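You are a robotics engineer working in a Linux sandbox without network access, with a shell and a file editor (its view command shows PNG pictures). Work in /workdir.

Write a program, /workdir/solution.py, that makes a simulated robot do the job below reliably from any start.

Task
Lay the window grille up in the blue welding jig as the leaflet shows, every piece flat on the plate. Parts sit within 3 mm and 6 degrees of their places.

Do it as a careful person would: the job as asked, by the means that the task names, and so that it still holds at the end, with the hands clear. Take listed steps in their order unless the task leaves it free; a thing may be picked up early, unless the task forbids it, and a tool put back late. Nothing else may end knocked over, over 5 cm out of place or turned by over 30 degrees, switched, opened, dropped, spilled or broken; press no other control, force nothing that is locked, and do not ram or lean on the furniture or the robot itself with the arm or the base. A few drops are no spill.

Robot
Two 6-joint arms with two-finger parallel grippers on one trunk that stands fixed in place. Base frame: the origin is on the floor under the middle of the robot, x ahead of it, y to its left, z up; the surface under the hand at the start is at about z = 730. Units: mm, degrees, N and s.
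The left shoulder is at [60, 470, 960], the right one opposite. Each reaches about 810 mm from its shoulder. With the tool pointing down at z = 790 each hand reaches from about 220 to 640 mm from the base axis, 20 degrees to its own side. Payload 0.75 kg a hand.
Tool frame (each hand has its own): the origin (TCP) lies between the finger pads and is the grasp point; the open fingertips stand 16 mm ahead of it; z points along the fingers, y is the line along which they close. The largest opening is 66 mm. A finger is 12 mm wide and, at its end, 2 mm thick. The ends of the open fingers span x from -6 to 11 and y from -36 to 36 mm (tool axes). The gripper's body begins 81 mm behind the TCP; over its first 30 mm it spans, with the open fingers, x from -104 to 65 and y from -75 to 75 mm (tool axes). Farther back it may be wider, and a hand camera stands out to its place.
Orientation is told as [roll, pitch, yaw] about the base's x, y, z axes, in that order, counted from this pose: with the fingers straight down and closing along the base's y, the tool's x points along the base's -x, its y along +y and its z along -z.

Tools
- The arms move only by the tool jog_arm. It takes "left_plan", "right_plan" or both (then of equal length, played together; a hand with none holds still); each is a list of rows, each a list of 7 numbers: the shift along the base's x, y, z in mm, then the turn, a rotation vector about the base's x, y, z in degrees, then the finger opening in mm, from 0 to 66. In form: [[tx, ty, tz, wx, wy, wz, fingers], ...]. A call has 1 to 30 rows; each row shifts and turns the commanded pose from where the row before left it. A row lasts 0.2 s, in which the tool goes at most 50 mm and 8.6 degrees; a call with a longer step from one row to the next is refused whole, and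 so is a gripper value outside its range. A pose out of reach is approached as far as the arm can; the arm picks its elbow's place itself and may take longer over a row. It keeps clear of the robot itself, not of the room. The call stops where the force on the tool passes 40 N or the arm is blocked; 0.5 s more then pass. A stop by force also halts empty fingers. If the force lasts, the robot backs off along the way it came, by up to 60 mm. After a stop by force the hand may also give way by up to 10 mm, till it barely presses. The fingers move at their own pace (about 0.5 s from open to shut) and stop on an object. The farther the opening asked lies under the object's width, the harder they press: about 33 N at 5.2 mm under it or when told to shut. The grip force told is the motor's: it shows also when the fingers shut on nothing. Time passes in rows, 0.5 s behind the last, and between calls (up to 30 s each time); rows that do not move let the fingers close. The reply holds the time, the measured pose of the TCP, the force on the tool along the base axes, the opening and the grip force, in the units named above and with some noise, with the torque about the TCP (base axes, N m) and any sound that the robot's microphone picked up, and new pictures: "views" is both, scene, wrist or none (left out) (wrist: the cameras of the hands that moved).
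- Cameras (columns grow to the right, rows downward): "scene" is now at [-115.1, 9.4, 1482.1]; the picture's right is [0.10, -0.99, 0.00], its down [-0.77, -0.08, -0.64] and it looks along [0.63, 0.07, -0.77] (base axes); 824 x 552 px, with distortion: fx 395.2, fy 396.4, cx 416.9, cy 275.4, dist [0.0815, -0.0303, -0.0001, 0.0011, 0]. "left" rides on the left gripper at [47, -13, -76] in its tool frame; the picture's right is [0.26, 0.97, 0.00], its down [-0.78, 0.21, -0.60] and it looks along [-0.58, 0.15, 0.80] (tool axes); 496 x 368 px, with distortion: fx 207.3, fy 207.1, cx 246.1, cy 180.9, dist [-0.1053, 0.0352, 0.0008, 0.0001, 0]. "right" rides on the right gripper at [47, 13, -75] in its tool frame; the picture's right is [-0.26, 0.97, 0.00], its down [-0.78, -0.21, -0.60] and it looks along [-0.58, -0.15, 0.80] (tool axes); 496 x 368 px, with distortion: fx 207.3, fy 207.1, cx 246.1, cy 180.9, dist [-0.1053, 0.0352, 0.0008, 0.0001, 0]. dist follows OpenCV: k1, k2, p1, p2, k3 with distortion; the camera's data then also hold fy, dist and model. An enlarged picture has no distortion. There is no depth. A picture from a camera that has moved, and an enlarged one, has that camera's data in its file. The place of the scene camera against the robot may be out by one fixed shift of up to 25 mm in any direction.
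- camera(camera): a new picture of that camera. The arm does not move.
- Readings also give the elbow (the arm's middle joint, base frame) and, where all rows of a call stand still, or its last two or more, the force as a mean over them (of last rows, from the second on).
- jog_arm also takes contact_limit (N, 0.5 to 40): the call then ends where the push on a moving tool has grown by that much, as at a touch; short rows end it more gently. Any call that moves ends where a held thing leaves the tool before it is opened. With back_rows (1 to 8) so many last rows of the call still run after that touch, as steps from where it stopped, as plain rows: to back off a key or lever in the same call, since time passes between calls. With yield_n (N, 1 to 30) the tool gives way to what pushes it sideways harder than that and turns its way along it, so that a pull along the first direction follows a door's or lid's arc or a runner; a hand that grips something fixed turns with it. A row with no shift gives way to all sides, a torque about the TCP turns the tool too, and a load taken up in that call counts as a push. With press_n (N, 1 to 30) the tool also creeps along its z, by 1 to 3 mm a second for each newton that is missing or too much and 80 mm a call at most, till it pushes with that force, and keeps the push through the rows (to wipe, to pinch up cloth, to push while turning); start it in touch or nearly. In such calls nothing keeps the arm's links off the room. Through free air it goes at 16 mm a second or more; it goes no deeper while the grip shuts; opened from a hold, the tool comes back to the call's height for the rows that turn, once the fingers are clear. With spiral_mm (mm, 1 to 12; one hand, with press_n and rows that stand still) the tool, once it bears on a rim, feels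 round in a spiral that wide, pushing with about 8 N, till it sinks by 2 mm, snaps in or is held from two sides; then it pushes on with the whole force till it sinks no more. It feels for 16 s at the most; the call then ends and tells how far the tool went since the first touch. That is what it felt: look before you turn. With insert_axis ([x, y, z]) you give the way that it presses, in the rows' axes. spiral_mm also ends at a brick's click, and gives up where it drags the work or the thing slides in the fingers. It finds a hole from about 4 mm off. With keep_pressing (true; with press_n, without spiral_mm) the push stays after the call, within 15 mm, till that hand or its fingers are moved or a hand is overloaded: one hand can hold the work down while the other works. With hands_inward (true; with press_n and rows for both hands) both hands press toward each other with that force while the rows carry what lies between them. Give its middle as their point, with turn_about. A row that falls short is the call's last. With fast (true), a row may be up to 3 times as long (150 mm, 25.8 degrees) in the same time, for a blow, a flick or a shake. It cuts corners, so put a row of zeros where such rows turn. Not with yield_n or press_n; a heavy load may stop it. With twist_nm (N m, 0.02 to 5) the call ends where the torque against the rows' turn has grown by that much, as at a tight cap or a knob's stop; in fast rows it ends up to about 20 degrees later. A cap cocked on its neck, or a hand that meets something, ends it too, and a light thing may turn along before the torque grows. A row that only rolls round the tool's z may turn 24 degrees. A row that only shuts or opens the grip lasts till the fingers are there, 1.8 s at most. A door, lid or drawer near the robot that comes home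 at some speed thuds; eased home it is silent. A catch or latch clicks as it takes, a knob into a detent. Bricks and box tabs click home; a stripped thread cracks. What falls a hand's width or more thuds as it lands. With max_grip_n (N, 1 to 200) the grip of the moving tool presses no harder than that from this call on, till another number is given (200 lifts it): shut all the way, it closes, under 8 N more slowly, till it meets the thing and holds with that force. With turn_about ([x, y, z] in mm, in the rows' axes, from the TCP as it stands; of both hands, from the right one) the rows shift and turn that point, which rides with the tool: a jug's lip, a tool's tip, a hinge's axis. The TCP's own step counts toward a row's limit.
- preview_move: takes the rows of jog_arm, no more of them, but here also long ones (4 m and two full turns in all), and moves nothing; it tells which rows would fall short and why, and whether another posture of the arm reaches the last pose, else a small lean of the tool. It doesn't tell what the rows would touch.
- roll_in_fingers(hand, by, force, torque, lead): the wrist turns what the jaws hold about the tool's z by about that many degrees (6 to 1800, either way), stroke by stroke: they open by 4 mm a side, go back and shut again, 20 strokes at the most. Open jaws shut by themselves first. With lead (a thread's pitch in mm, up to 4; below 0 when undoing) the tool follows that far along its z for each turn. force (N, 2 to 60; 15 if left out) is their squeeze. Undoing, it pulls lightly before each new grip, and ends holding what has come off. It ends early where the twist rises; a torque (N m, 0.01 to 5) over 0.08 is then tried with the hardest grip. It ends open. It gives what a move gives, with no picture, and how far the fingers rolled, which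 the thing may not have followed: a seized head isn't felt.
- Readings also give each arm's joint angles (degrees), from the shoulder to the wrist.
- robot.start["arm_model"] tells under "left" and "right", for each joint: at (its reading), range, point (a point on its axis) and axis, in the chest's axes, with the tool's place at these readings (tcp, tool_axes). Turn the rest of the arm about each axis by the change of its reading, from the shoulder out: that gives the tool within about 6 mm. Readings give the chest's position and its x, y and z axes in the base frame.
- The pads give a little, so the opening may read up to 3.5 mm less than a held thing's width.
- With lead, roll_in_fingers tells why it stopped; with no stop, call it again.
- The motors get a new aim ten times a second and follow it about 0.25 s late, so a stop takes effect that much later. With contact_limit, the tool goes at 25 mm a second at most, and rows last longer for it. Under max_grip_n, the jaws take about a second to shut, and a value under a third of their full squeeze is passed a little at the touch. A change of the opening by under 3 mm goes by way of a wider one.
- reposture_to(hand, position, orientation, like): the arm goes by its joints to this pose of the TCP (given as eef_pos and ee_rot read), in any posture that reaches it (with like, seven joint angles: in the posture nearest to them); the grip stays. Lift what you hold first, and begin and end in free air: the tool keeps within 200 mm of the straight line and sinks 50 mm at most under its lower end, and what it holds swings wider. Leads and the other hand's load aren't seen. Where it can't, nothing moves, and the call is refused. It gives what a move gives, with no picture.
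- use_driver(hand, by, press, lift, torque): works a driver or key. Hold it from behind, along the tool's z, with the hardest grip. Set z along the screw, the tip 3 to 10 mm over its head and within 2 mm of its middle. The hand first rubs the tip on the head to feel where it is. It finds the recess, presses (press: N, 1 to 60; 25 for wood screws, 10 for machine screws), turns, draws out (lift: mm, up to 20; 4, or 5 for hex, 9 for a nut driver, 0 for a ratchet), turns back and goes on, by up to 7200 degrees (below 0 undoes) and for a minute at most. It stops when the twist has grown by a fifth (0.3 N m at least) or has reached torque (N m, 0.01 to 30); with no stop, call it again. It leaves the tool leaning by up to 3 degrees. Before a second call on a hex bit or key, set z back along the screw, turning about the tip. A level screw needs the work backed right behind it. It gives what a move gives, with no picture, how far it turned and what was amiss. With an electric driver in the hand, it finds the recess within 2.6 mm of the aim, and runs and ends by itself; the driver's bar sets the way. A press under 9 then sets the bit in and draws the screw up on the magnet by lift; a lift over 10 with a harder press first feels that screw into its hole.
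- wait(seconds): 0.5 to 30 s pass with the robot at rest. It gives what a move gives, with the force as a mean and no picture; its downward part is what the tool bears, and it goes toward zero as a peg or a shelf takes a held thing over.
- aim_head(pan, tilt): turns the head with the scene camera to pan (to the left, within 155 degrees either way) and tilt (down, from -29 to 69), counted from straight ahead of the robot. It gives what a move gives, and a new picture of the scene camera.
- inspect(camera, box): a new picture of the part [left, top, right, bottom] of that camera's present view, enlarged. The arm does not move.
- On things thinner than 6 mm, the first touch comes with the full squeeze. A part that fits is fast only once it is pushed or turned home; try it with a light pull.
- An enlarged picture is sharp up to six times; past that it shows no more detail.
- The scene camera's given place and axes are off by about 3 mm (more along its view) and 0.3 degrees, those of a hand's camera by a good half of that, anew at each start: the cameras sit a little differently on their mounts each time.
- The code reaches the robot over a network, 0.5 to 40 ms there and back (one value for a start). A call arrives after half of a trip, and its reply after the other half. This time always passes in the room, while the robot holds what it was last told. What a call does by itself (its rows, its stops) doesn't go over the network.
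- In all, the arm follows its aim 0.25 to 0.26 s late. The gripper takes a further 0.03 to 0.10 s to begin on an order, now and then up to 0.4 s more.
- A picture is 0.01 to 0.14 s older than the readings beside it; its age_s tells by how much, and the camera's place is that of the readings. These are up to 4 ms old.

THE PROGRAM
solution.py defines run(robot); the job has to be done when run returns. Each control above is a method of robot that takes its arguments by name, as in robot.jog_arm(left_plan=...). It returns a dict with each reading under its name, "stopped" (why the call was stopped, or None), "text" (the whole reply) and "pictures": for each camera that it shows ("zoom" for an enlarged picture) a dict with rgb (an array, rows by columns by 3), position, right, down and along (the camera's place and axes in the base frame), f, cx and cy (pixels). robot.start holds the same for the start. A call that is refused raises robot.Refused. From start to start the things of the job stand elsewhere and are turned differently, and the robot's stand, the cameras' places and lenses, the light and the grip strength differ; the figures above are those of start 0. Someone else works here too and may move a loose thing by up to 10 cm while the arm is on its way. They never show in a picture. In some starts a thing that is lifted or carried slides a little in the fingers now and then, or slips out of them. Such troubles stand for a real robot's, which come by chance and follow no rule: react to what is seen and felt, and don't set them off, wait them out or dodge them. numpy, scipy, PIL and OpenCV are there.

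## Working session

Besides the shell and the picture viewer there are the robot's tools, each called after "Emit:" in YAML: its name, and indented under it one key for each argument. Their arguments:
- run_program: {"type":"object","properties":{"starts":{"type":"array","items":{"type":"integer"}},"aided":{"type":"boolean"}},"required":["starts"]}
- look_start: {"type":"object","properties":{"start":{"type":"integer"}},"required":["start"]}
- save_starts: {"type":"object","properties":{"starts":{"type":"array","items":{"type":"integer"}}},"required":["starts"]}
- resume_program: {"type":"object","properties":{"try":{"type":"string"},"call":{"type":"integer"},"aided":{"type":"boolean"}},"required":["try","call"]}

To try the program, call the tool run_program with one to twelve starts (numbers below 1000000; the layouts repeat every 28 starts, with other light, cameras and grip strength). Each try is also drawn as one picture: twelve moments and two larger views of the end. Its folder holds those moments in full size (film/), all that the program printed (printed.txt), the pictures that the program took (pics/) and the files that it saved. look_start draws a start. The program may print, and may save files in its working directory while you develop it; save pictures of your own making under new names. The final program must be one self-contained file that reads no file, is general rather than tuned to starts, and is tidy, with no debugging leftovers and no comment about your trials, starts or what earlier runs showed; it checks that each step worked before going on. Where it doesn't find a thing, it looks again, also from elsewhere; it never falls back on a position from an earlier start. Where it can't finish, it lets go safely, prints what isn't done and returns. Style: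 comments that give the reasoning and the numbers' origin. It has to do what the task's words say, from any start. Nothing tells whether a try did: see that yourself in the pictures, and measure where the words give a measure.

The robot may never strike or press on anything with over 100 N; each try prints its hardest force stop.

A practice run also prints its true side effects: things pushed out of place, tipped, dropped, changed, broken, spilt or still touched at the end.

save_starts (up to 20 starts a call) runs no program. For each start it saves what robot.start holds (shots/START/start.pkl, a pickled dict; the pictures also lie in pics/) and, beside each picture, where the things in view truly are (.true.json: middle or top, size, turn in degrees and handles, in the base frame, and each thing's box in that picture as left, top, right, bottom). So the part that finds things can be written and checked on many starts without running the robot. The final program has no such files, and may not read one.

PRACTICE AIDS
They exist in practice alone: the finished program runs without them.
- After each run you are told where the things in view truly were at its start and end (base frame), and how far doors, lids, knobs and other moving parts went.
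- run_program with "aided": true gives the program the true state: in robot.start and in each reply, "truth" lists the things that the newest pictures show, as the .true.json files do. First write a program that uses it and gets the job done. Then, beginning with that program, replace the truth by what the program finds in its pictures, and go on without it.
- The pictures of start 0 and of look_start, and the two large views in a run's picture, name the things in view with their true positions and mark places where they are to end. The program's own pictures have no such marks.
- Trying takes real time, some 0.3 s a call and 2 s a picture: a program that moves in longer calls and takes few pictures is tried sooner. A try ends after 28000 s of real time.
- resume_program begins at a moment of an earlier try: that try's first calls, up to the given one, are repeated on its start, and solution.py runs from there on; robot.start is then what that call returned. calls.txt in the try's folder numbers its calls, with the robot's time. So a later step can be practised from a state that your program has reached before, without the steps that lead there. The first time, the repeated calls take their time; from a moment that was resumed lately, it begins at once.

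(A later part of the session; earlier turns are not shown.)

```bash
cd /workdir; cut -c1-230 runs/015_start0/dev.txt | grep -v "checkpoint" | head -150; tail -n 3 runs/015_start0/calls.txt | cut -c1-200
```

```text
[9 5s] survey jig [576.2  -0.0 769.9   0.0   0.0  90.1] 14 LONG(466,365,768 y89 t0) LONG(710,337,768 y-97 t0) SHORT(371,222,768 y61 t0) BAR(617,297,768 y90 t0) SHORT(559,331,768 y-91 t0) OVAL(317,-106,756 y-119 t0) BAR(661,350,768
[11 29s]    travel miss [ 0.0  1.9  8.0  0.0 -0.1  0.1]
[13 34s]    travel miss [-1.9 -0.3 13.2 -0.4 -0.5 -0.5]
[15 38s]    travel miss [-2.1 -1.5  9.1 -0.5 -0.1 -0.5]
[18 47s]    travel miss [-0.3  1.9  5.9 -0.0 -0.1  0.1]
[20 51s]    travel miss [-2.8 -1.5 10.2 -0.5 -0.1 -0.8]
[22 55s]    travel miss [ 0.8  2.0 17.0 -0.3 -0.1  0.5]
[23 55s] calibrated left [ -0.4  -0.2   0.8   2.6   0.1   1.1   0.4  -1.8 -13.2  18.7] [ 1.6  0.7  1.8]
[25 65s]    travel miss [-2.2 -0.8  0.2 -0.2  1.3 -0.2]
[27 75s]    travel miss [-1.3 -0.2 10.4  0.2 -0.2  0.2]
[29 79s]    travel miss [ 1.9 -2.7  9.9  0.2 -0.4 -0.8]
[31 84s]    travel miss [-0.8  2.1  5.7  0.4  0.2  0.4]
[34 92s]    travel miss [-1.2 -2.2  4.1 -0.1  0.0 -0.3]
[36 99s]    travel miss [ 1.8 -2.2  6.6 -0.2 -0.1 -0.6]
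[38 103s]    travel miss [ 0.2 -2.2 11.1 -0.1 -0.2 -0.4]
[39 103s] calibrated right [  1.0   0.4  -0.4  -3.2  -3.4   0.3  -0.0 -15.7 -10.4  16.4] [-1.1  1.6  0.5]
[39 103s] PICK left SHORT(371,222,768 y61 t0) roll 0 lean 5 w20 open 35 tip [ 0.0  0.0 -3.0] q [-39.9  41.4  98.0   5.1  41.1  71.4]
[41 113s]    travel miss [-3.2  0.6 -2.4  0.2  1.6 -0.2]
[42 120s]    travel miss [ 0.2  2.0  6.2  0.2  0.2  0.2]
[44 120s]    fit before grasp s [ 81] seen 302 d [ 0.5 -0.8 -0.5 -0.0  0.2 -0.1] sd [ 0.4  0.8  0.7  0.7  0.9  0.1] #0
[45 121s]    slide 1 miss [ 1.6 -1.3 -0.6 -0.2 -0.2 -0.0] F [ 0.7 -2.1  3.5] w 35.1
[46 122s]    slide 1 miss [ 0.4 -2.4  0.3 -0.0 -0.1 -0.3] F [-6.4  4.4  3.3] w 35.1
[47 122s]    slide 1 miss [-0.8  0.8 -0.1  0.2  0.4  0.2] F [-4.2  4.1  3.5] w 35.1
[48 123s]    slide 1 miss [ 1.1 -0.3  1.0 -0.0 -0.4 -0.2] F [-6.4  3.8  2.3] w 35.1
[49 124s]    slide 1 miss [ 0.7 -0.9  0.6 -0.4 -0.4 -0.1] F [-5.3  5.0  2.2] w 35.1
[50 125s]    slide 1 miss [-1.4  1.4 -0.9  0.2  0.5  0.3] F [ 2.4 -0.8  1.9] w 35.1
[51 127s]    fingers 0 -> 19.3 grip 33.3
[53 129s]    fit grasp s [ 94] seen 390 d [ 1.2 -0.6 -1.4 -2.3 -2.2  0.5] sd [ 0.7  1.3  0.5  0.6  0.4  0.1] #1
[53 129s]    tip in part [-0.6  1.3 -0.6] roll -2.5 lean 6.0
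[55 134s]    travel miss [ 1.1 -0.6  7.5  0.1  0.1 -0.1]
[56 135s]    slide 1 miss [ 0.7 -0.7 -0.1 -0.3 -0.1 -0.2] F [-7.5  3.8  1.3] w 19.3
[57 136s]    slide 1 miss [-0.1  1.5 -0.2  0.4 -0.1 -0.1] F [-4.5  1.0  1.8] w 19.3
[58 137s]    fingers 33.3 -> 33.2 grip 0.0
[59 139s] PUT SHORT(414,324,768 y90 t0)
[59 139s] PICK right OVAL(317,-106,756 y-119 t0) roll 0 lean 5 w52 open 66 tip [ 0.0  0.0 -2.0] q [53.4 54.3 73.7  2.0 60.3 -6.1]
[61 145s]    travel miss [-2.9 -0.1 -1.5 -0.4  1.4 -0.1]
[62 151s]    travel miss [ 2.0 -0.9  7.9 -0.0 -0.0 -0.6]
[63 151s]    fit before grasp s [ 71] seen 573 d [-1.0 -0.9  0.9  0.6 -0.5  0.3] sd [ 0.1  0.1  0.3  0.4  0.4  0.4] #2
[64 152s]    slide 1 miss [-1.4  1.6  1.9  0.4 -0.2  0.2] F [ 1.7  2.7  1.4] w 66.0
[65 152s]    slide 1 miss [-0.2 -0.4 -0.4  0.6 -0.4  0.1] F [-5.5 -7.9  0.8] w 66.0
[66 154s]    slide 1 miss [ 0.1 -1.2 -1.2 -0.1 -0.0 -0.2] F [ 1.5  2.2  2.9] w 66.0
[67 155s]    fingers 0 -> 50.8 grip 32.4
[69 157s]    fit grasp s [ 71] seen 573 d [-1.0 -0.9  0.9  0.6 -0.5  0.3] sd [ 0.1  0.1  0.3  0.4  0.4  0.4] #3
[69 157s]    tip in part [-0.9  0.2 -2.5] roll -0.1 lean 4.0
[70 161s]    travel miss [-0.8  0.3  6.5 -0.2  0.1 -0.2]
[71 161s]    slide 1 miss [ 0.6 -0.0  0.8  0.0 -0.2 -0.0] F [-7.1 -5.3  3.3] w 50.8
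[72 163s]    slide 1 miss [-0.6 -1.0 -2.9  0.1  0.2  0.1] F [ 1.4  0.7  8.4] w 50.8
[73 164s]    fingers 64.8 -> 64.7 grip 0.1
[74 166s] PUT OVAL(406,-228,768 y-120 t0)
[74 166s] PICK left SQUARE(379,-3,768 y48 t0) roll 0 lean 5 w38 open 53 tip [ 0.0  0.0 -2.0] q [-52.4  66.7  46.2  -7.9  65.6 -99.7]
[76 172s]    travel miss [-2.0  2.5 -0.4  0.3  1.2 -0.1]
[78 180s]    travel miss [ 2.4 -0.3 11.6 -0.0  0.1 -0.4]
[79 180s]    fit before grasp s [ 72] seen 402 d [-2.4  0.4  2.1 -0.4 -2.8 -0.9] sd [ 0.1  0.2  0.4  0.6  0.6  0.4] #4
[80 181s]    slide 1 miss [-4.5 -1.2 -2.0 -0.2 -0.1 -0.0] F [ 10.6 -12.6  -3.0] w 53.3
[81 182s]    slide 1 miss [ 0.2  0.8 -0.2 -0.1  0.0  0.1] F [ 10.1 -13.2  -3.5] w 53.3
[82 182s]    slide 1 miss [ 0.4 -0.1  0.1  0.4  0.1 -0.1] F [  8.1 -12.9  -3.9] w 53.3
[83 184s]    slide 1 miss [ 0.0 -1.4  2.8 -0.4 -0.2  0.1] F [-8.1 10.6  3.0] w 53.3
[84 185s]    fingers 0 -> 36.9 grip 32.0
[86 187s]    fit grasp s [ 72] seen 402 d [-2.4  0.4  2.1 -0.4 -2.8 -0.9] sd [ 0.1  0.2  0.4  0.6  0.6  0.4] #5
[86 187s]    tip in part [-0.8 -0.3 -5.0] roll -2.5 lean 4.7
[88 195s]    travel miss [ 0.4 -1.7  6.0 -0.1 -0.1 -0.5]
[89 195s]    slide 1 miss [-0.7  0.7 -0.6  0.1  0.2 -0.1] F [-5.0  4.3  2.7] w 36.9
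[90 196s]    slide 1 miss [-1.2  1.2 -3.7  0.1  0.3  0.2] F [-6.6  7.1 16.1] w 37.0
[91 197s]    slide 1 miss [-1.4  1.3 -3.6  0.2  0.3  0.2] F [-5.1  4.1 24.8] w 37.4
[92 198s]    fingers 51.4 -> 51.2 grip 0.1
[93 200s] PUT SQUARE(278,214,756 y0 t0)
[93 200s] MOVE JIG [576.2  -0.0 769.9   0.0   0.0  90.1] [425.0  -0.0 769.9   0.0   0.0  90.0]
[95 209s]    travel miss [-0.9 -1.6  9.7 -0.4  0.0 -0.7]
[96 209s]    fit before grasp s [ 76] seen 1088 d [ 0.5  1.2  0.1  0.0  0.2 -0.0] sd [ 0.1  0.1  0.1  0.0  0.1  0.0] #6
[97 210s]    slide 1 miss [ 1.6 -0.9 -0.6  0.1 -0.0  0.1] F [ 2.6 -1.9  3.0] w 50.0
[98 210s]    slide 1 miss [ 2.2 -1.8  0.7 -0.2 -0.2 -0.0] F [-10.5   6.4   1.6] w 50.0
[99 211s]    slide 1 miss [-0.4  0.9  0.6 -0.2 -0.2 -0.0] F [-10.2   5.9   2.4] w 50.0
[100 212s]    slide 1 miss [ 0.1  0.5  0.5 -0.1 -0.5  0.1] F [-8.0  3.5  1.3] w 50.0
[101 213s]    slide 1 miss [-1.9 -0.8 -2.1  0.0  0.4 -0.3] F [ 1.5 -1.8  2.9] w 50.0
[102 214s]    slide 1 miss [ 0.7 -0.1  0.4  0.3 -0.1  0.2] F [-9.5  6.1  3.5] w 49.9
[103 219s]    travel miss [ 1.5  2.1 11.9  0.6 -0.2  0.2]
[104 219s]    fit before grasp s [ 81] seen 1060 d [-0.3 -0.1  0.5  0.1 -0.0  0.0] sd [ 0.1  0.2  0.2  0.1  0.1  0.0] #7
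[105 220s]    slide 1 miss [-1.4  0.1 -0.3 -0.2  0.2  0.1] F [ 3.8  2.1  2.1] w 50.5
[106 221s]    slide 1 miss [ 0.8  0.9  0.8  0.0 -0.2 -0.0] F [-0.2 -1.2  3.5] w 50.5
[107 222s]    slide 1 miss [ 0.5 -0.7  0.2  0.0  0.0 -0.1] F [-9.0 -6.2  1.1] w 50.5
[108 222s]    slide 1 miss [ 0.3  0.8 -0.1  0.1 -0.2  0.0] F [-11.2  -4.8   1.4] w 50.5
[109 223s]    slide 1 miss [-3.1 -0.5 -1.3 -0.3  0.5  0.3] F [ 3.3  2.2  1.9] w 50.5
[110 225s]    slide 1 miss [ 1.4 -1.6 -1.5 -0.0  0.2 -0.3] F [ 1.2  0.5  3.1] w 50.5
[111 225s]    slide 1 miss [ 2.2 -1.1  0.9 -0.1 -0.5 -0.2] F [-10.1  -5.3   1.2] w 50.5
[112 227s]    fingers 0 -> 36.0 grip 32.7
[113 229s]    fingers 0 -> 35.6 grip 32.2
[114 234s]    jig at [428.9  -0.3 769.9   0.0   0.0  90.6]
[116 236s]    fingers 50 -> 50.0 grip 0.0
[117 238s]    fingers 50 -> 49.6 grip 0.0
[119 241s] moved [428.9  -0.3 769.9   0.0   0.0  90.6]
[121 247s]    travel miss [-2.5 -2.6 -0.0 -0.6  1.2 -0.5]
[123 254s]    travel miss [-2.2  0.8  0.2  0.1  1.4 -0.4]
[129 254s] survey jig [428.3  -0.1 769.9   0.0   0.0  89.8] 14 LONG(466,365,768 y89 t1) LONG(710,337,768 y-97 t1) SHORT(415,324,768 y90 t0) BAR(617,298,768 y90 t0) SHORT(559,331,768 y-91 t1) OVAL(407,-228,768 y-120 t1) BAR(661,350
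[129 254s] PICK left LONG(466,365,768 y89 t1) roll 0 lean 5 w20 open 35 tip [ 0.0  0.0 -3.0] q [ -9.3  43.5  93.6  -9.4  41.2 -95.1]
[131 264s]    travel miss [ 0.8 -0.0  6.4 -0.0 -0.0 -0.1]
[133 264s]    fit before grasp s [ 88] seen 495 d [-3.8 -1.4  1.7 -0.6  2.3 -0.1] sd [ 0.1  0.8  0.6  0.4  0.3  0.1] #8
[134 266s]    slide 1 miss [-1.1 -3.0  0.8 -0.3 -0.1 -0.0] F [-9.6  0.0  2.2] w 34.6
[135 266s]    slide 1 miss [-0.8  0.1  0.4  0.1 -0.1 -0.1] F [ 1.9 -0.7  2.9] w 34.6
[136 267s]    slide 1 miss [ 0.4 -0.2  0.7 -0.0 -0.4  0.0] F [-1.5  1.1  2.0] w 34.6
[137 268s]    slide 1 miss [ 0.3  0.5 -1.2 -0.0  0.2 -0.1] F [-0.2  0.4  2.9] w 34.6
[138 270s]    fingers 0 -> 19.2 grip 32.6
[140 272s]    fit grasp s [ 80] seen 648 d [-0.0 -0.1 -0.1  0.1  0.0 -0.0] sd [ 0.2  0.2  0.3  0.2  0.2  0.1] #9
[140 272s]    tip in part [-0.5  0.2 -2.7] roll -1.6 lean 3.4
[140 272s] LAY left LONG [  0.0  89.5] side [ 0.7  0.7] q [ -57.7   55.3   61.4   -3.2   59.0 -148.2]
[142 277s]    travel miss [ 1.1 -0.9 11.3 -0.4  0.1  0.2]
[144 277s]    jig: hand s0.88 seen 235 arm-world [-1.0 -0.7  1.4 -0.0  0.1 -0.0] jig [428.2  -0.1  89.8]
[144 277s]    fit grasp s [ 65  82] seen 850 d [ 0.3  1.6 -1.6  2.1 -2.1 -0.4] sd [ 0.1  0.2  0.1  0.1  0.3  0.1] #10
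[144 277s]    tip in part [-2.1  0.5 -0.9] roll 0.5 lean 5.5
[145 279s]    slide 1 miss [-1.1 -3.7  2.6 -0.7 -0.5 -0.4] F [-1.2  0.1  0.7] w 19.2
[146 280s]    slide 1 miss [-0.5 -0.8  0.5 -0.6 -0.2  0.1] F [-6.3 10.0  0.0] w 19.2
[147 280s]    slide 1 miss [-0.6  2.1 -0.8 -0.1 -0.1  0.2] F [-5.3  8.1  0.7] w 19.2
[148 281s]    slide 1 miss [ 0.6  0.2  0.2 -0.4 -0.4  0.2] F [ 1.2 -2.0  0.8] w 19.2
[149 282s]    slide 1 miss [-1.2 -0.5  0.8 -0.5 -0.1 -0.3] F [-0.8  1.4  1.1] w 19.2
[150 284s]    slide 3 miss [-1.5 -1.5 -0.6  0.1 -0.2 -0.1] F [-6.8  9.3  2.3] w 19.2
[151 285s]    fingers 33.2 -> 33.3 grip 0.0
[154 287s]    jig: hand s0.68 seen 432 arm-world [-0.8 -0.6  1.1  0.0  0.1 -0.0] jig [428.1  -0.1  89.8]
[154 287s]    fit laid s [ 72  84] seen 755 d [ 0.7 -0.2 -1.4  0.4  0.5  0.2] sd [ 0.1  0.2  0.1  0.1  0.3  0.1] #11
[154 287s]    fit laid s [ 72  85] seen 758 d [ 0.6 -0.1 -6.7  0.5  2.0  0.2] sd [ 0.1  0.2  0.1  0.1  0.6  0.1] #12
[154 287s] RESULT LONG ok [ 0.7  0.2 -0.6] [-0.2 -0.7 -1.4]
[154 287s] PICK left LONG(710,337,768 y-97 t1) roll -25 lean 5 w20 open 33 tip [ 0.0  2.1 -0.5] q [ -8.3  74.0  34.9  -8.3  46.5 -88.4]
[156 294s]    travel miss [ 1.7 -4.4 11.2  0.1 -0.4 -0.7]
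[158 294s]    fit before grasp s [ 76] seen 505 d [-3.1  0.8 -1.5 -0.5 -0.9 -0.3] sd [ 0.2  0.8  0.5  0.4  0.4  0.1] #13
[159 295s]    slide 1 miss [ 0.2 -0.4  3.4 -0.4 -1.0  0.0] F [ 6.0 -1.2  1.3] w 33.3
[160 296s]    slide 1 miss [-1.6  2.4 -0.6  0.3  0.1  0.3] F [18.6 -4.3 -4.8] w 33.3
[161 296s]    slide 1 miss [-0.2  0.3 -0.0 -0.1 -0.0  0.4] F [19.1 -2.3 -4.7] w 33.3
[162 298s]    slide 1 miss [ 0.8 -0.2 -0.9  0.2 -0.0 -0.2] F [ 0.5 -0.4  3.3] w 33.3
[163 299s]    fingers 0 -> 22.5 grip 33.0
[165 301s]    fit grasp s [ 72  85] seen 758 d [ 0.6 -0.1 -6.7  0.5  2.0  0.2] sd [ 0.1  0.2  0.1  0.1  0.6  0.1] #14
[165 301s]    tip in part [-0.1  1.4  2.4] roll -15.1 lean 4.6
[167 308s]    travel miss [ 2.4  0.8  8.0 -0.1 -0.3  0.3]
[168 308s]    slide 1 miss [ 0.0 -0.5  0.4  0.2  0.1 -0.1] F [-7.9  1.7  1.7] w 19.8
[169 310s]    slide 1 miss [-1.9 -0.5 -2.7  0.2  0.3 -0.2] F [-8.2  3.9  5.3] w 19.9
[170 311s]    fingers 33.9 -> 33.5 grip 0.0
[171 312s] PUT LONG(504,291,768 y-75 t0)
[171 312s] PICK left LONG(504,291,768 y-75 t0) roll 0 lean 25 w20 open 35 tip [ 0.0  0.0 -3.0] q [ -9.4  48.3  89.3 -41.6  37.4 -85.3]
[172 317s]    travel miss [-0.1 -2.8  7.1 -0.6 -0.0 -0.6]
[174 317s]    fit before grasp s [ 94] seen 470 d [-2.6 -0.7  2.0 -0.7  1.8  0.0] sd [ 0.3  1.0  0.6  0.6  0.3  0.1] #15
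[175 318s]    slide 1 miss [ 0.4 -2.5  1.5 -0.2 -0.3 -0.1] F [-8.3  0.4  3.2] w 34.4
[176 318s]    slide 1 miss [-0.4 -0.3  0.8  0.0 -0.3  0.1] F [-7.9  2.5  2.7] w 34.4
[177 320s]    slide 1 miss [-1.8  0.7 -1.1 -0.0  0.2 -0.1] F [ 1.7  0.5  3.3] w 34.4
[178 322s]    fingers 0 -> 19.4 grip 32.9
[180 324s]    fit grasp s [ 72  85] seen 758 d [ 0.6 -0.1 -6.7  0.5  2.0  0.2] sd [ 0.1  0.2  0.1  0.1  0.6  0.1] #16
[180 324s]    tip in part [ 1.1  0.2 -0.4] roll -1.9 lean 23.9
[180 324s] LAY left LONG [  0.0 -89.5] side [ 0.7  0.7] q [ -38.4   73.4   29.0  -22.6   62.0 -121.3]
[182 330s]    travel miss [ 0.5 -2.3 17.2 -0.8 -0.4 -0.6]
[184 330s]    jig: hand s0.81 seen 118 arm-world [-0.9 -0.6  0.6 -0.0  0.0  0.0] jig [428.1  -0.2  89.8]
[184 330s]    fit grasp s [ 83  67] seen 895 d [ 0.7  2.5  0.0  1.4 -0.3 -0.9] sd [ 0.1  0.2  0.1  0.1  0.3  0.1] #17
[184 330s]    tip in part [ 3.7 -0.5 -0.3] roll -1.5 lean 25.3
[185 331s]    slide 1 miss [-1.2 -3.4  1.5 -0.3 -0.4  0.2] F [ 13.6 -11.6  -5.4] w 19.4
[186 332s]    slide 1 miss [-0.1 -0.3  0.2  0.2  0.1 -0.1] F [ 17.7 -13.9  -5.9] w 19.4
191 339.1 s jog_arm
192 339.1 s inspect
193 339.2 s inspect
```

```bash
cd /workdir; ls; wc -l src/*; cat build.sh; cat dev/tail.py
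```

```text
build.sh
dev
pics
runs
shots
solution.py
src
start0
   71 src/10_geometry.py
  148 src/20_shapes.py
   61 src/30_kinematics.py
  261 src/40_vision.py
  234 src/45_finding.py
  261 src/50_arm.py
  227 src/55_planning.py
  433 src/60_job.py
 1696 total
#!/bin/bash
# build.sh            -> final solution.py
# build.sh dev [python lines] [checkpoint file] -> with logging tail
cd /workdir
cat src/[0-9]*.py > solution.py
if [ "$1" = dev ]; then
  cat dev/tail.py >> solution.py
  if [ -n "$3" ]; then echo "STATE='$(base64 -w0 $3)'; FROM=$(basename $3 .pkl | tr -d ck); ENTRY=lambda job: job.fill()" >> solution.py; fi
  echo -e "$2" >> solution.py
fi
python3 -c "import solution" && wc -l solution.py


# ======== development only ========
import pickle, io, base64, time, traceback, sys
np.set_printoptions(suppress=True,precision=1,linewidth=220,floatmode='fixed',sign=' ')
class D: n=0; t=0; truth={}; f=None; fits=[]; job=None; pic=0; save=True; last=None
def log(*a):
    if D.f is None: D.f=open('dev.txt','w')
    print('[%d %.0fs]'%(D.n,D.t),*a,file=D.f,flush=True)
class Proxy:
    def __init__(s,r): s.r=r; s.start=r.start
    def __getattr__(s,name):
        f=getattr(s.r,name)
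        def call(**k):
            r=f(**k); D.n+=1; D.t=r.get('time',D.t); D.last=r
            if r.get('stopped'): log('STOPPED',name,r['stopped'])
            if 'sound' in r or 'thud' in r.get('text',''): log('SOUND',[l for l in r['text'].split('\n') if 'sound' in l or 'thud' in l])
            if r.get('truth'): D.truth=r['truth']
            return r
        return call
def short(k): return {'long mitred tube':'LONG','short mitred tube':'SHORT','square-cut tube':'BAR','brass square':'SQUARE','round hoop':'HOOP','brass oval':'OVAL'}[k.name]
def where(p): return '%s(%.0f,%.0f,%.0f y%.0f t%.0f)'%(short(p.kind),*p.pose[:3,3],heading(p.pose),tilt(p.pose))
_fit=Fit.__init__
def fit_init(s,*a,**k):
    _fit(s,*a,**k); D.fits.append(s); del D.fits[:-30]
Fit.__init__=fit_init
def snap(label,fit):
    log('   fit',label,'s',np.round(np.array(fit.supports)*100).astype(int),'seen %.0f'%fit.seen,'d',gap(fit.guess,fit.pose),'sd',np.sqrt(np.diag(fit.covariance)),'#%d'%D.pic)
    if not D.save: return
    ims=[]
    for v in fit.views:
        im=v.rgb[:,:,::-1].copy(); k=736/im.shape[0] if im.shape[1]<900 else 1; im=cv2.resize(im,None,fx=k,fy=k,interpolation=cv2.INTER_CUBIC)
        p,t=v.marks(fit.body,fit.pose,2.5)
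        if len(p):
            for u in (v.pixels(carry(fit.pose,p))+.5)*k-.5: cv2.circle(im,(int(u[0]*8),int(u[1]*8)),9,(0,0,255),-1,cv2.LINE_AA,3)
        ims.append(im[:736] if len(fit.views)>1 else im)
    cv2.imwrite('f%03d.jpg'%D.pic,np.hstack(ims),[1,85])
    if KEEP: pickle.dump([dict(rgb=v.rgb,f=v.f,cx=v.centre[0],cy=v.centre[1],pose=v.pose) for v in fit.views]+[fit.guess,fit.doubt,fit.pose],open('f%03d.pkl'%D.pic,'wb'))
    D.pic+=1
def wrap(cls,name,before=None,after=None):
    f=getattr(cls,name)
    def g(s,*a,**k):
        if before: before(s,*a,**k)
        r=f(s,*a,**k)
        if after: after(s,r,*a,**k)
        return r
    setattr(cls,name,g)
class Pk(pickle.Pickler):
    def persistent_id(s,o):
        if isinstance(o,Proxy): return 'robot'
        if isinstance(o,Kind): return 'k%d'%KINDS.index(o)
        if isinstance(o,Slot): return 's%d'%SLOTS.index(o)
        if isinstance(o,type) and o.__name__ in('Job','Arm','Part','Head'): return 'c'+o.__name__
def load(b,robot):
    class U(pickle.Unpickler):
        def persistent_load(s,i): return robot if i=='robot' else KINDS[int(i[1:])] if i[0]=='k' else SLOTS[int(i[1:])] if i[0]=='s' else globals()[i[1:]]
    return U(io.BytesIO(b)).load()
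def checkpoint(job,*a,**k):
    with open('ck%d.pkl'%D.n,'wb') as f: Pk(f).dump(job)
    log('checkpoint')
_tr=Trouble.__init__
def tr_init(s,*a):
    _tr(s,*a); log('TROUBLE',*a)
    if D.fits: snap('last',D.fits[-1])
Trouble.__init__=tr_init
def best_recent(body):
    fs=[]
    for f in D.fits[::-1]:
        if f.body is not body: break
        fs.append(f)
    return fs
wrap(Job,'advance',before=checkpoint)
wrap(Job,'survey',after=lambda j,r,*a:log('survey jig',numbers(j.jig),len(j.parts),' '.join(where(p) for p in j.loose_parts()),'empty',len(j.empty_slots())))
wrap(Job,'calibrate',after=lambda j,r,a:log('calibrated',a.side,a.errors,gap(a.told_mount,a.mount)[:3]))
def pick_before(j,a,p,n,t):
    g=GRASPS[p.kind]; R=g.poses[n]
    log('PICK',a.side,where(p),'roll %.0f lean %.0f w%d open %.0f tip'%(np.degrees(np.arcsin(R[2,1])),np.degrees(np.arctan2(R[2,0],-R[2,2])),g.widths[n],g.openings[n]),carry(R,TIP),'q',a.solve(t))
wrap(Job,'pick',before=pick_before)
def home_before(a,goal,low):
    if a.part is None: snap('before grasp',D.fits[-1])
    D.goal=goal
wrap(Arm,'home_in',before=home_before)
wrap(Arm,'slide',after=lambda a,r,*g:log('   slide',len(g),'miss',a.miss(g[-1]),'F',np.array(D.last[a.side+'_wrist_force']),'w',a.width) if VERBOSE else None)
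wrap(Arm,'travel',after=lambda a,r,g,z:log('   travel miss',a.miss(g)) if VERBOSE else None)
wrap(Arm,'fingers',after=lambda a,r,o:log('   fingers',o,'->',a.width,'grip',D.last[a.side+'_grip_force']))
def mg_after(j,r,a,views,d):
    snap('grasp',max(best_recent(a.part.kind.body),key=worth)); log('   tip in part',carry(a.grasp,TIP),'roll %.1f lean %.1f'%(np.degrees(np.arcsin(a.grasp[2,1])),np.degrees(np.arctan2(a.grasp[2,0],-a.grasp[2,2]))))
wrap(Job,'measure_grasp',after=mg_after)
wrap(Job,'look_at_jig',after=lambda j,r,a:log('   jig: hand s%.2f seen %.0f'%(D.fits[-1].support,D.fits[-1].seen),'arm-world',gap(j.jig,r[0]),'jig',numbers(j.jig)[[0,1,5]]))
def lay_before(j,a,slot,way): D.part=a.part; log('LAY',a.side,short(slot.kind),slot.place[:2,3],'side',unit(way[1,:2,3]-way[0,:2,3]+1e-6),'q',a.solve(j.jig@way[0]@a.grasp))
def lay_after(j,r,a,slot,way):
    for f in best_recent(slot.kind.body)[::-1]: snap('laid',f)
    log('RESULT',short(slot.kind),'ok' if slot.holds(j.jig,D.part) else 'BAD',np.array(slot.misfit(j.jig,D.part.pose)),(inv(j.jig)@D.part.pose)[:3,3]-slot.place[:3,3])
    if not slot.holds(j.jig,D.part) and STOP_ON_BAD: raise KeyboardInterrupt
wrap(Job,'lay',before=lay_before,after=lay_after)
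def pd_before(j,a,*r): D.part=a.part
wrap(Job,'put_down',before=pd_before,after=lambda j,r,*a:log('PUT',where(D.part)))
wrap(Job,'move_jig',before=lambda j,g:(checkpoint(j),log('MOVE JIG',numbers(j.jig),numbers(g))),after=lambda j,r,g:log('moved',numbers(j.jig)))
wrap(Job,'jig_is_at',after=lambda j,r,p:log('   jig at',numbers(p)) if j.arms[0].opening==0 and j.arms[1].opening==0 else None)
def run(robot):
    rb=Proxy(robot); t0=time.time()
    try:
        if STATE:
            job=load(base64.b64decode(STATE),rb); D.n=FROM
        else: job=Job(rb)
        D.job=job
        ENTRY(job)
    except KeyboardInterrupt: print('stopped on bad')
    except Exception: print(traceback.format_exc()[-900:])
    print('calls',D.n,'time %.0f real %.0f'%(D.t,time.time()-t0))
STATE=None; FROM=0; VERBOSE=True; KEEP=True; STOP_ON_BAD=True
ENTRY=lambda job: job.work()
```

```bash
cd /workdir; cat src/00* 2>/dev/null; cat src/10_geometry* src/20_shapes* src/30_kinematics*
```

```text
import itertools

import cv2
import numpy as np
from scipy import ndimage
from scipy.spatial import ConvexHull
from scipy.spatial.transform import Rotation

inv = np.linalg.inv
norm = np.linalg.norm


# ----------------------------------------------------------------------------------------------
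# Poses: 4 x 4 matrices in mm; angles in degrees.
# ----------------------------------------------------------------------------------------------

def shift(x=0.0, y=0.0, z=0.0):
    pose = np.eye(4)
    pose[:3, 3] = x, y, z
    return pose


def turn(x=0.0, y=0.0, z=0.0):
    """The pose that turns by this rotation vector."""
    pose = np.eye(4)
    pose[:3, :3] = cv2.Rodrigues(np.radians(np.array([x, y, z], float)))[0]
    return pose


def motion(v):
    """A shift and a rotation vector, six numbers, as a pose."""
    return shift(*v[:3]) @ turn(*v[3:])


def numbers(pose):
    """The reverse of motion()."""
    return np.r_[pose[:3, 3], Rotation.from_matrix(pose[:3, :3]).as_rotvec(degrees=True)]


def nudged(pose, v):
    """The pose shifted along, and turned in its place about, the outer frame's axes."""
    return shift(*(pose[:3, 3] + v[:3])) @ turn(*v[3:]) @ shift(*-pose[:3, 3]) @ pose


def gap(start, end):
    """The six numbers with which nudged() takes start to end."""
    return np.r_[end[:3, 3] - start[:3, 3], numbers(end @ inv(start))[3:]]


def carry(pose, points):
    """Points taken through a pose, or through a stack of poses."""
    points = np.asarray(points, float)
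    if pose.ndim == 2:
        return points @ pose[:3, :3].T + pose[:3, 3]
    return points @ pose[..., :3, :3].swapaxes(-1, -2) + pose[..., None, :3, 3]


def heading(pose):
    return np.degrees(np.arctan2(pose[1, 0], pose[0, 0]))


def tilt(pose):
    return np.degrees(np.arccos(np.clip(abs(pose[2, 2]), 0, 1)))


def unit(v):
    return v / np.maximum(norm(v, axis=-1, keepdims=True), 1e-9)


def corners(x, y, z):
    return np.array(list(itertools.product(x, y, z)), float)


# ----------------------------------------------------------------------------------------------
# Shapes. The sizes were measured in enlarged pictures of the parts, the jig and the gripper.
# ----------------------------------------------------------------------------------------------

class Shape:
    """A rigid thing: convex solids that hide what lies behind them, and edges that may show.

    An edge is its two ends and the normals of the two faces that meet in it.
    """

    def __init__(self, solids, edges=None, creases=True):
        hulls = [ConvexHull(points) for points in solids]
        self.solids = [hull.points[hull.vertices] for hull in hulls]
        self.points = np.concatenate(self.solids)
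        self.radius = norm(self.points, axis=1).max()
        faces = [np.unique(hull.equations.round(5), axis=0) for hull in hulls]
        most = max(map(len, faces))
        self.planes = np.array([np.resize(face, (most, 4)) for face in faces])
        if edges is None:
            edges = [[*hull.points[np.delete(hull.simplices[i], k)], *hull.equations[[i, j], :3]]
                     for hull in hulls for i, others in enumerate(hull.neighbors)
                     for k, j in enumerate(others) if i < j]
        edges = np.array(edges, float)
        bend = (edges[:, 2] * edges[:, 3]).sum(1)
        self.edges = edges[bend < 0.9999]
        self.sharp = creases & (bend[bend < 0.9999] < 0.6)       # a milder bend shows only as an outline

    def hides(self, points, eye, margin):
        """Which points (in the shape's own frame) cannot be seen from the eye."""
        rays = unit(eye - points)
        near = np.flatnonzero(norm(np.cross(points, rays), axis=1) < self.radius + 2)
        hidden = np.zeros(len(points), bool)
        at_point = np.moveaxis(self.planes[..., :3] @ points[near].T, -1, 0) + self.planes[..., 3] - margin
        at_eye = self.planes[..., :3] @ eye + self.planes[..., 3] - margin
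        cross = at_point / (at_point - at_eye + 1e-12)
        enter = np.where(at_point > 0, np.where(at_eye > 0, 2, cross), 0).max(-1)
        leave = np.where(at_eye > 0, cross, 1).min(-1)
        hidden[near] = (enter < leave).any(-1)
        return hidden


def tube_shape(length, mitred):
    """Along x; a mitred tube has its long side at +y. Rounded corners make it look 0.3 mm slimmer."""
    half, back = 9.85, 19.7 * mitred
    return Shape([np.r_[corners((-length / 2, length / 2), [half], (-half, half)),
                        corners((back - length / 2, length / 2 - back), [-half], (-half, half))]])


def ring_shape(outer, inner):
    """A strip 20 mm high between two anticlockwise outlines."""
    up, solids, edges = np.array([0, 0, 1.0]), [], []
    loops = [np.c_[outline, np.zeros(len(outline))] for outline in (outer, inner)]
    for i in range(len(outer)):
        solids.append([loop[k] + up * z for loop in loops for k in (i - 1, i) for z in (-10, 10)])
        for loop, out in zip(loops, (1, -1)):
            before, a, b = loop[i - 2], loop[i - 1], loop[i]
            wall = out * unit(np.cross(b - a, up))
            edges += [[a + up * z, b + up * z, wall, np.sign(z) * up] for z in (-10, 10)]
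            edges.append([a - up * 10, a + up * 10, wall, out * unit(np.cross(a - before, up))])
    return Shape(solids, edges)


def ellipse(a, b, count=40):
    angles = np.arange(count) * 2 * np.pi / count
    return np.c_[a * np.cos(angles), b * np.sin(angles)]


def square(half):
    return np.array([[1, 1], [-1, 1], [-1, -1], [1, -1]]) * half


def box_shape(x, y, z):
    return Shape([corners(x, y, z)])


def pin_shape(radius, height):
    rings = [(1, 0), (1, height - radius), (0.8, height - 0.4 * radius), (0.35, height - 0.06 * radius)]
    return Shape([np.concatenate([np.c_[ellipse(radius * k, radius * k, 10), np.full(10, z)]
                                  for k, z in rings])])


class Kind:
    """A sort of part. Its frame is in its middle, with z up when it lies as it has to."""

    def __init__(self, name, count, shape, width, spins, rolls=(0, 180)):
        self.name, self.count, self.shape, self.width = name, count, shape, width
        self.is_tube = width == 20
        self.is_mitred = self.is_tube and len(spins) == 1
        self.is_round = len(spins) > 4
        self.spins = np.array([turn(z=angle) for angle in spins])
        self.flips = np.array([turn(y=angle) if self.is_mitred else turn(x=angle) for angle in rolls])
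        self.body = [(shape, np.eye(4))]

    def upright(self, pose):
        """Of the poses that look the same, the one whose z points up the most."""
        alike = pose @ self.flips
        return alike[np.argmax(alike[:, 2, 2])]


LONG = Kind("long mitred tube", 2, tube_shape(237.7, True), 20, [0])
SHORT = Kind("short mitred tube", 2, tube_shape(196.7, True), 20, [0])
BAR = Kind("square-cut tube", 2, tube_shape(157, False), 20, [0, 180], (0, 90, 180, 270))
SQUARE = Kind("brass square", 2, ring_shape(square(18.7), square(17)), 38, [0, 90, 180, 270])
HOOP = Kind("round hoop", 4, ring_shape(ellipse(25.85, 25.85), ellipse(24, 24)), 52, range(0, 360, 15))
OVAL = Kind("brass oval", 2, ring_shape(ellipse(38.85, 25.85), ellipse(37, 24)), 52, [0, 180])
KINDS = [LONG, SHORT, BAR, SQUARE, HOOP, OVAL]           # in the order of the leaflet's steps

# The jig's frame is in the middle of the plate's top, with x along its long side. Plate and job
# board are each 12 mm thick; the board's frame is in the middle of its top.
SLAB = 12.0
SIGNS = list(itertools.product((-1, 1), (-1, 1)))
PLATE = Shape([np.r_[corners((-145, 145), (-125, 125), (-SLAB, -1)),
                     corners((-144.2, 144.2), (-124.2, 124.2), [0])]])
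BLOCK = Shape([np.r_[corners((-18, 18), (-7, 7), (0, 8)), corners((-14, 14), (-3, 3), [12])]])
STOP_PIN, SQUARE_PIN = pin_shape(2.5, 8.5), pin_shape(2.0, 7.3)
BLOCK_PLACES = ([shift(i * 98.2, j * 107.05) for i, j in SIGNS]
                + [shift(i * 127.4, j * 77.9) @ turn(z=90) for i, j in SIGNS])
JIG = ([(PLATE, np.eye(4))] + [(BLOCK, place) for place in BLOCK_PLACES]
       + [(STOP_PIN, shift(i * x, j * 76.4)) for i, j in SIGNS for x in (23.6, 49.5, 96.75)]
       + [(SQUARE_PIN, shift(i * 73.1, j * 18.57)) for i, j in SIGNS])
BOARD_HALF = np.array([430.0, 200.0])
BOARD = [(box_shape((-430, 430), (-200, 200), (-SLAB, 0)), np.eye(4))]

# One finger in the tool's frame, with y counted outward from its gripping face: a pointed blade
# on a thick root. Each row is a section: its z, then its span in x and in y.
FINGER_SECTIONS = [(16, -0.7, 9.3, 0, 1.4), (-15, -11.3, 15.5, 2.9, 15), (-38, -18, 19, 5, 20),
                   (-48, -19, 29, 6, 24.5), (-81, -21, 21, 7, 25)]
FINGER_SOLIDS = {side: [np.concatenate([corners((x0, x1), (side * y0, side * y1), [z]) for z, x0, x1, y0, y1 in rows])
                        for rows in (FINGER_SECTIONS[:2], FINGER_SECTIONS[1:3], FINGER_SECTIONS[2:])]
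                 for side in (-1, 1)}
FINGERS = {side: Shape(solids) for side, solids in FINGER_SOLIDS.items()}
BLADES = {side: Shape(solids[:1], creases=False) for side, solids in FINGER_SOLIDS.items()}
TIP = np.array([4.3, 0.0, 16.0])                          # midway between the fingertips
# The rest of the hand: the fingers' rail, the bracket at -x, the camera at +x and the wrist.
PALM = Shape([corners((-32, 32), (-75, 75), (-115, -81)), corners((-104, 0), (-28, 28), (-150, -81)),
              corners((32, 65), (-26, 26), (-100, -68)), corners((-38, 38), (-38, 38), (-235, -115))])
LINK = box_shape((-30, 330), (-38, 38), (-38, 38))


def placed(body, pose):
    """A body (a list of shapes with their poses) moved as a whole."""
    return [(shape, pose @ place) for shape, place in body]


def finger_body(opening, shapes=FINGERS):
    return [(shapes[side], shift(y=side * opening / 2)) for side in (-1, 1)]


# ----------------------------------------------------------------------------------------------
# Kinematics. The arm is a waist, a shoulder, an elbow and a roll-pitch-roll wrist whose axes meet
# in one point, so it can be solved in closed form. The lengths follow from robot.start["arm_model"]
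# and the angles are counted my own way: all zero has the upper arm upright, the forearm in line
# with it and the hand in line with the forearm.
# ----------------------------------------------------------------------------------------------

SHOULDERS = {"left": np.array([60.0, 470.0, 960.0]), "right": np.array([60.0, -470.0, 960.0])}
UPPER_ARM, FOREARM, HAND = 305.9, 300.0, 199.8
DOWN = turn(y=180)                       # the tool's axes when its orientation reads [0, 0, 0]
FLANGE = turn(y=90)[:3, :3]              # the tool's axes in those of the last joint
# Some degrees inside the joints' stops; an elbow bent by under 16 degrees has no say in the reach.
JOINT_LOW = np.array([-150, -60, 16, -100, 12, -168])
JOINT_HIGH = np.array([150, 80, 135, 100, 120, 168])


def about(axis, degrees):
    """Rotation matrices about a coordinate axis, for any array of angles."""
    c, s = np.cos(np.radians(degrees)), np.sin(np.radians(degrees))
    i, j = (axis + 1) % 3, (axis + 2) % 3
    m = np.zeros(np.shape(degrees) + (3, 3))
    m[..., axis, axis] = 1
    m[..., i, i], m[..., i, j], m[..., j, i], m[..., j, j] = c, -s, s, c
    return m


def forward(side, q):
    """The tool's pose at joint angles q (six numbers, or rows of six)."""
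    q = np.asarray(q, float)
    upper = about(2, q[..., 0]) @ about(1, q[..., 1])
    fore = upper @ about(1, q[..., 2] - 90)
    hand = fore @ about(0, q[..., 3]) @ about(1, q[..., 4]) @ about(0, q[..., 5])
    pose = np.zeros(q.shape[:-1] + (4, 4))
    pose[..., :3, :3] = hand @ FLANGE
    pose[..., :3, 3] = (SHOULDERS[side] + upper[..., 2] * UPPER_ARM + fore[..., 0] * FOREARM
                        + hand[..., 0] * HAND)
    pose[..., 3, 3] = 1
    return pose


def joints(side, pose):
    """The joint angles, elbow up, for a pose or a stack of poses; beyond reach the elbow is 0."""
    w = pose[..., :3, 3] - pose[..., :3, 2] * HAND - SHOULDERS[side]
    cosine = ((w * w).sum(-1) - UPPER_ARM ** 2 - FOREARM ** 2) / (2 * UPPER_ARM * FOREARM)
    elbow = np.arccos(np.clip(cosine, -1, 1))
    waist = np.degrees(np.arctan2(w[..., 1], w[..., 0]))
    shoulder = np.degrees(np.arctan2(np.hypot(w[..., 0], w[..., 1]), w[..., 2])
                          - np.arctan2(FOREARM * np.sin(elbow), UPPER_ARM + FOREARM * np.cos(elbow)))
    elbow = np.degrees(elbow)
    fore = about(2, waist) @ about(1, shoulder + elbow - 90)
    m = fore.swapaxes(-1, -2) @ pose[..., :3, :3] @ FLANGE.T
    wrist = [np.arctan2(m[..., 1, 0], -m[..., 2, 0]), np.arccos(np.clip(m[..., 0, 0], -1, 1)),
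             np.arctan2(m[..., 0, 1], m[..., 0, 2])]
    return np.stack([waist, shoulder, elbow, *np.degrees(wrist)], -1)


def leeway(q):
    """How far the joint nearest to its limit is from it; below 0 the pose is out of reach."""
    return np.minimum(q - JOINT_LOW, JOINT_HIGH - q).min(-1)
```

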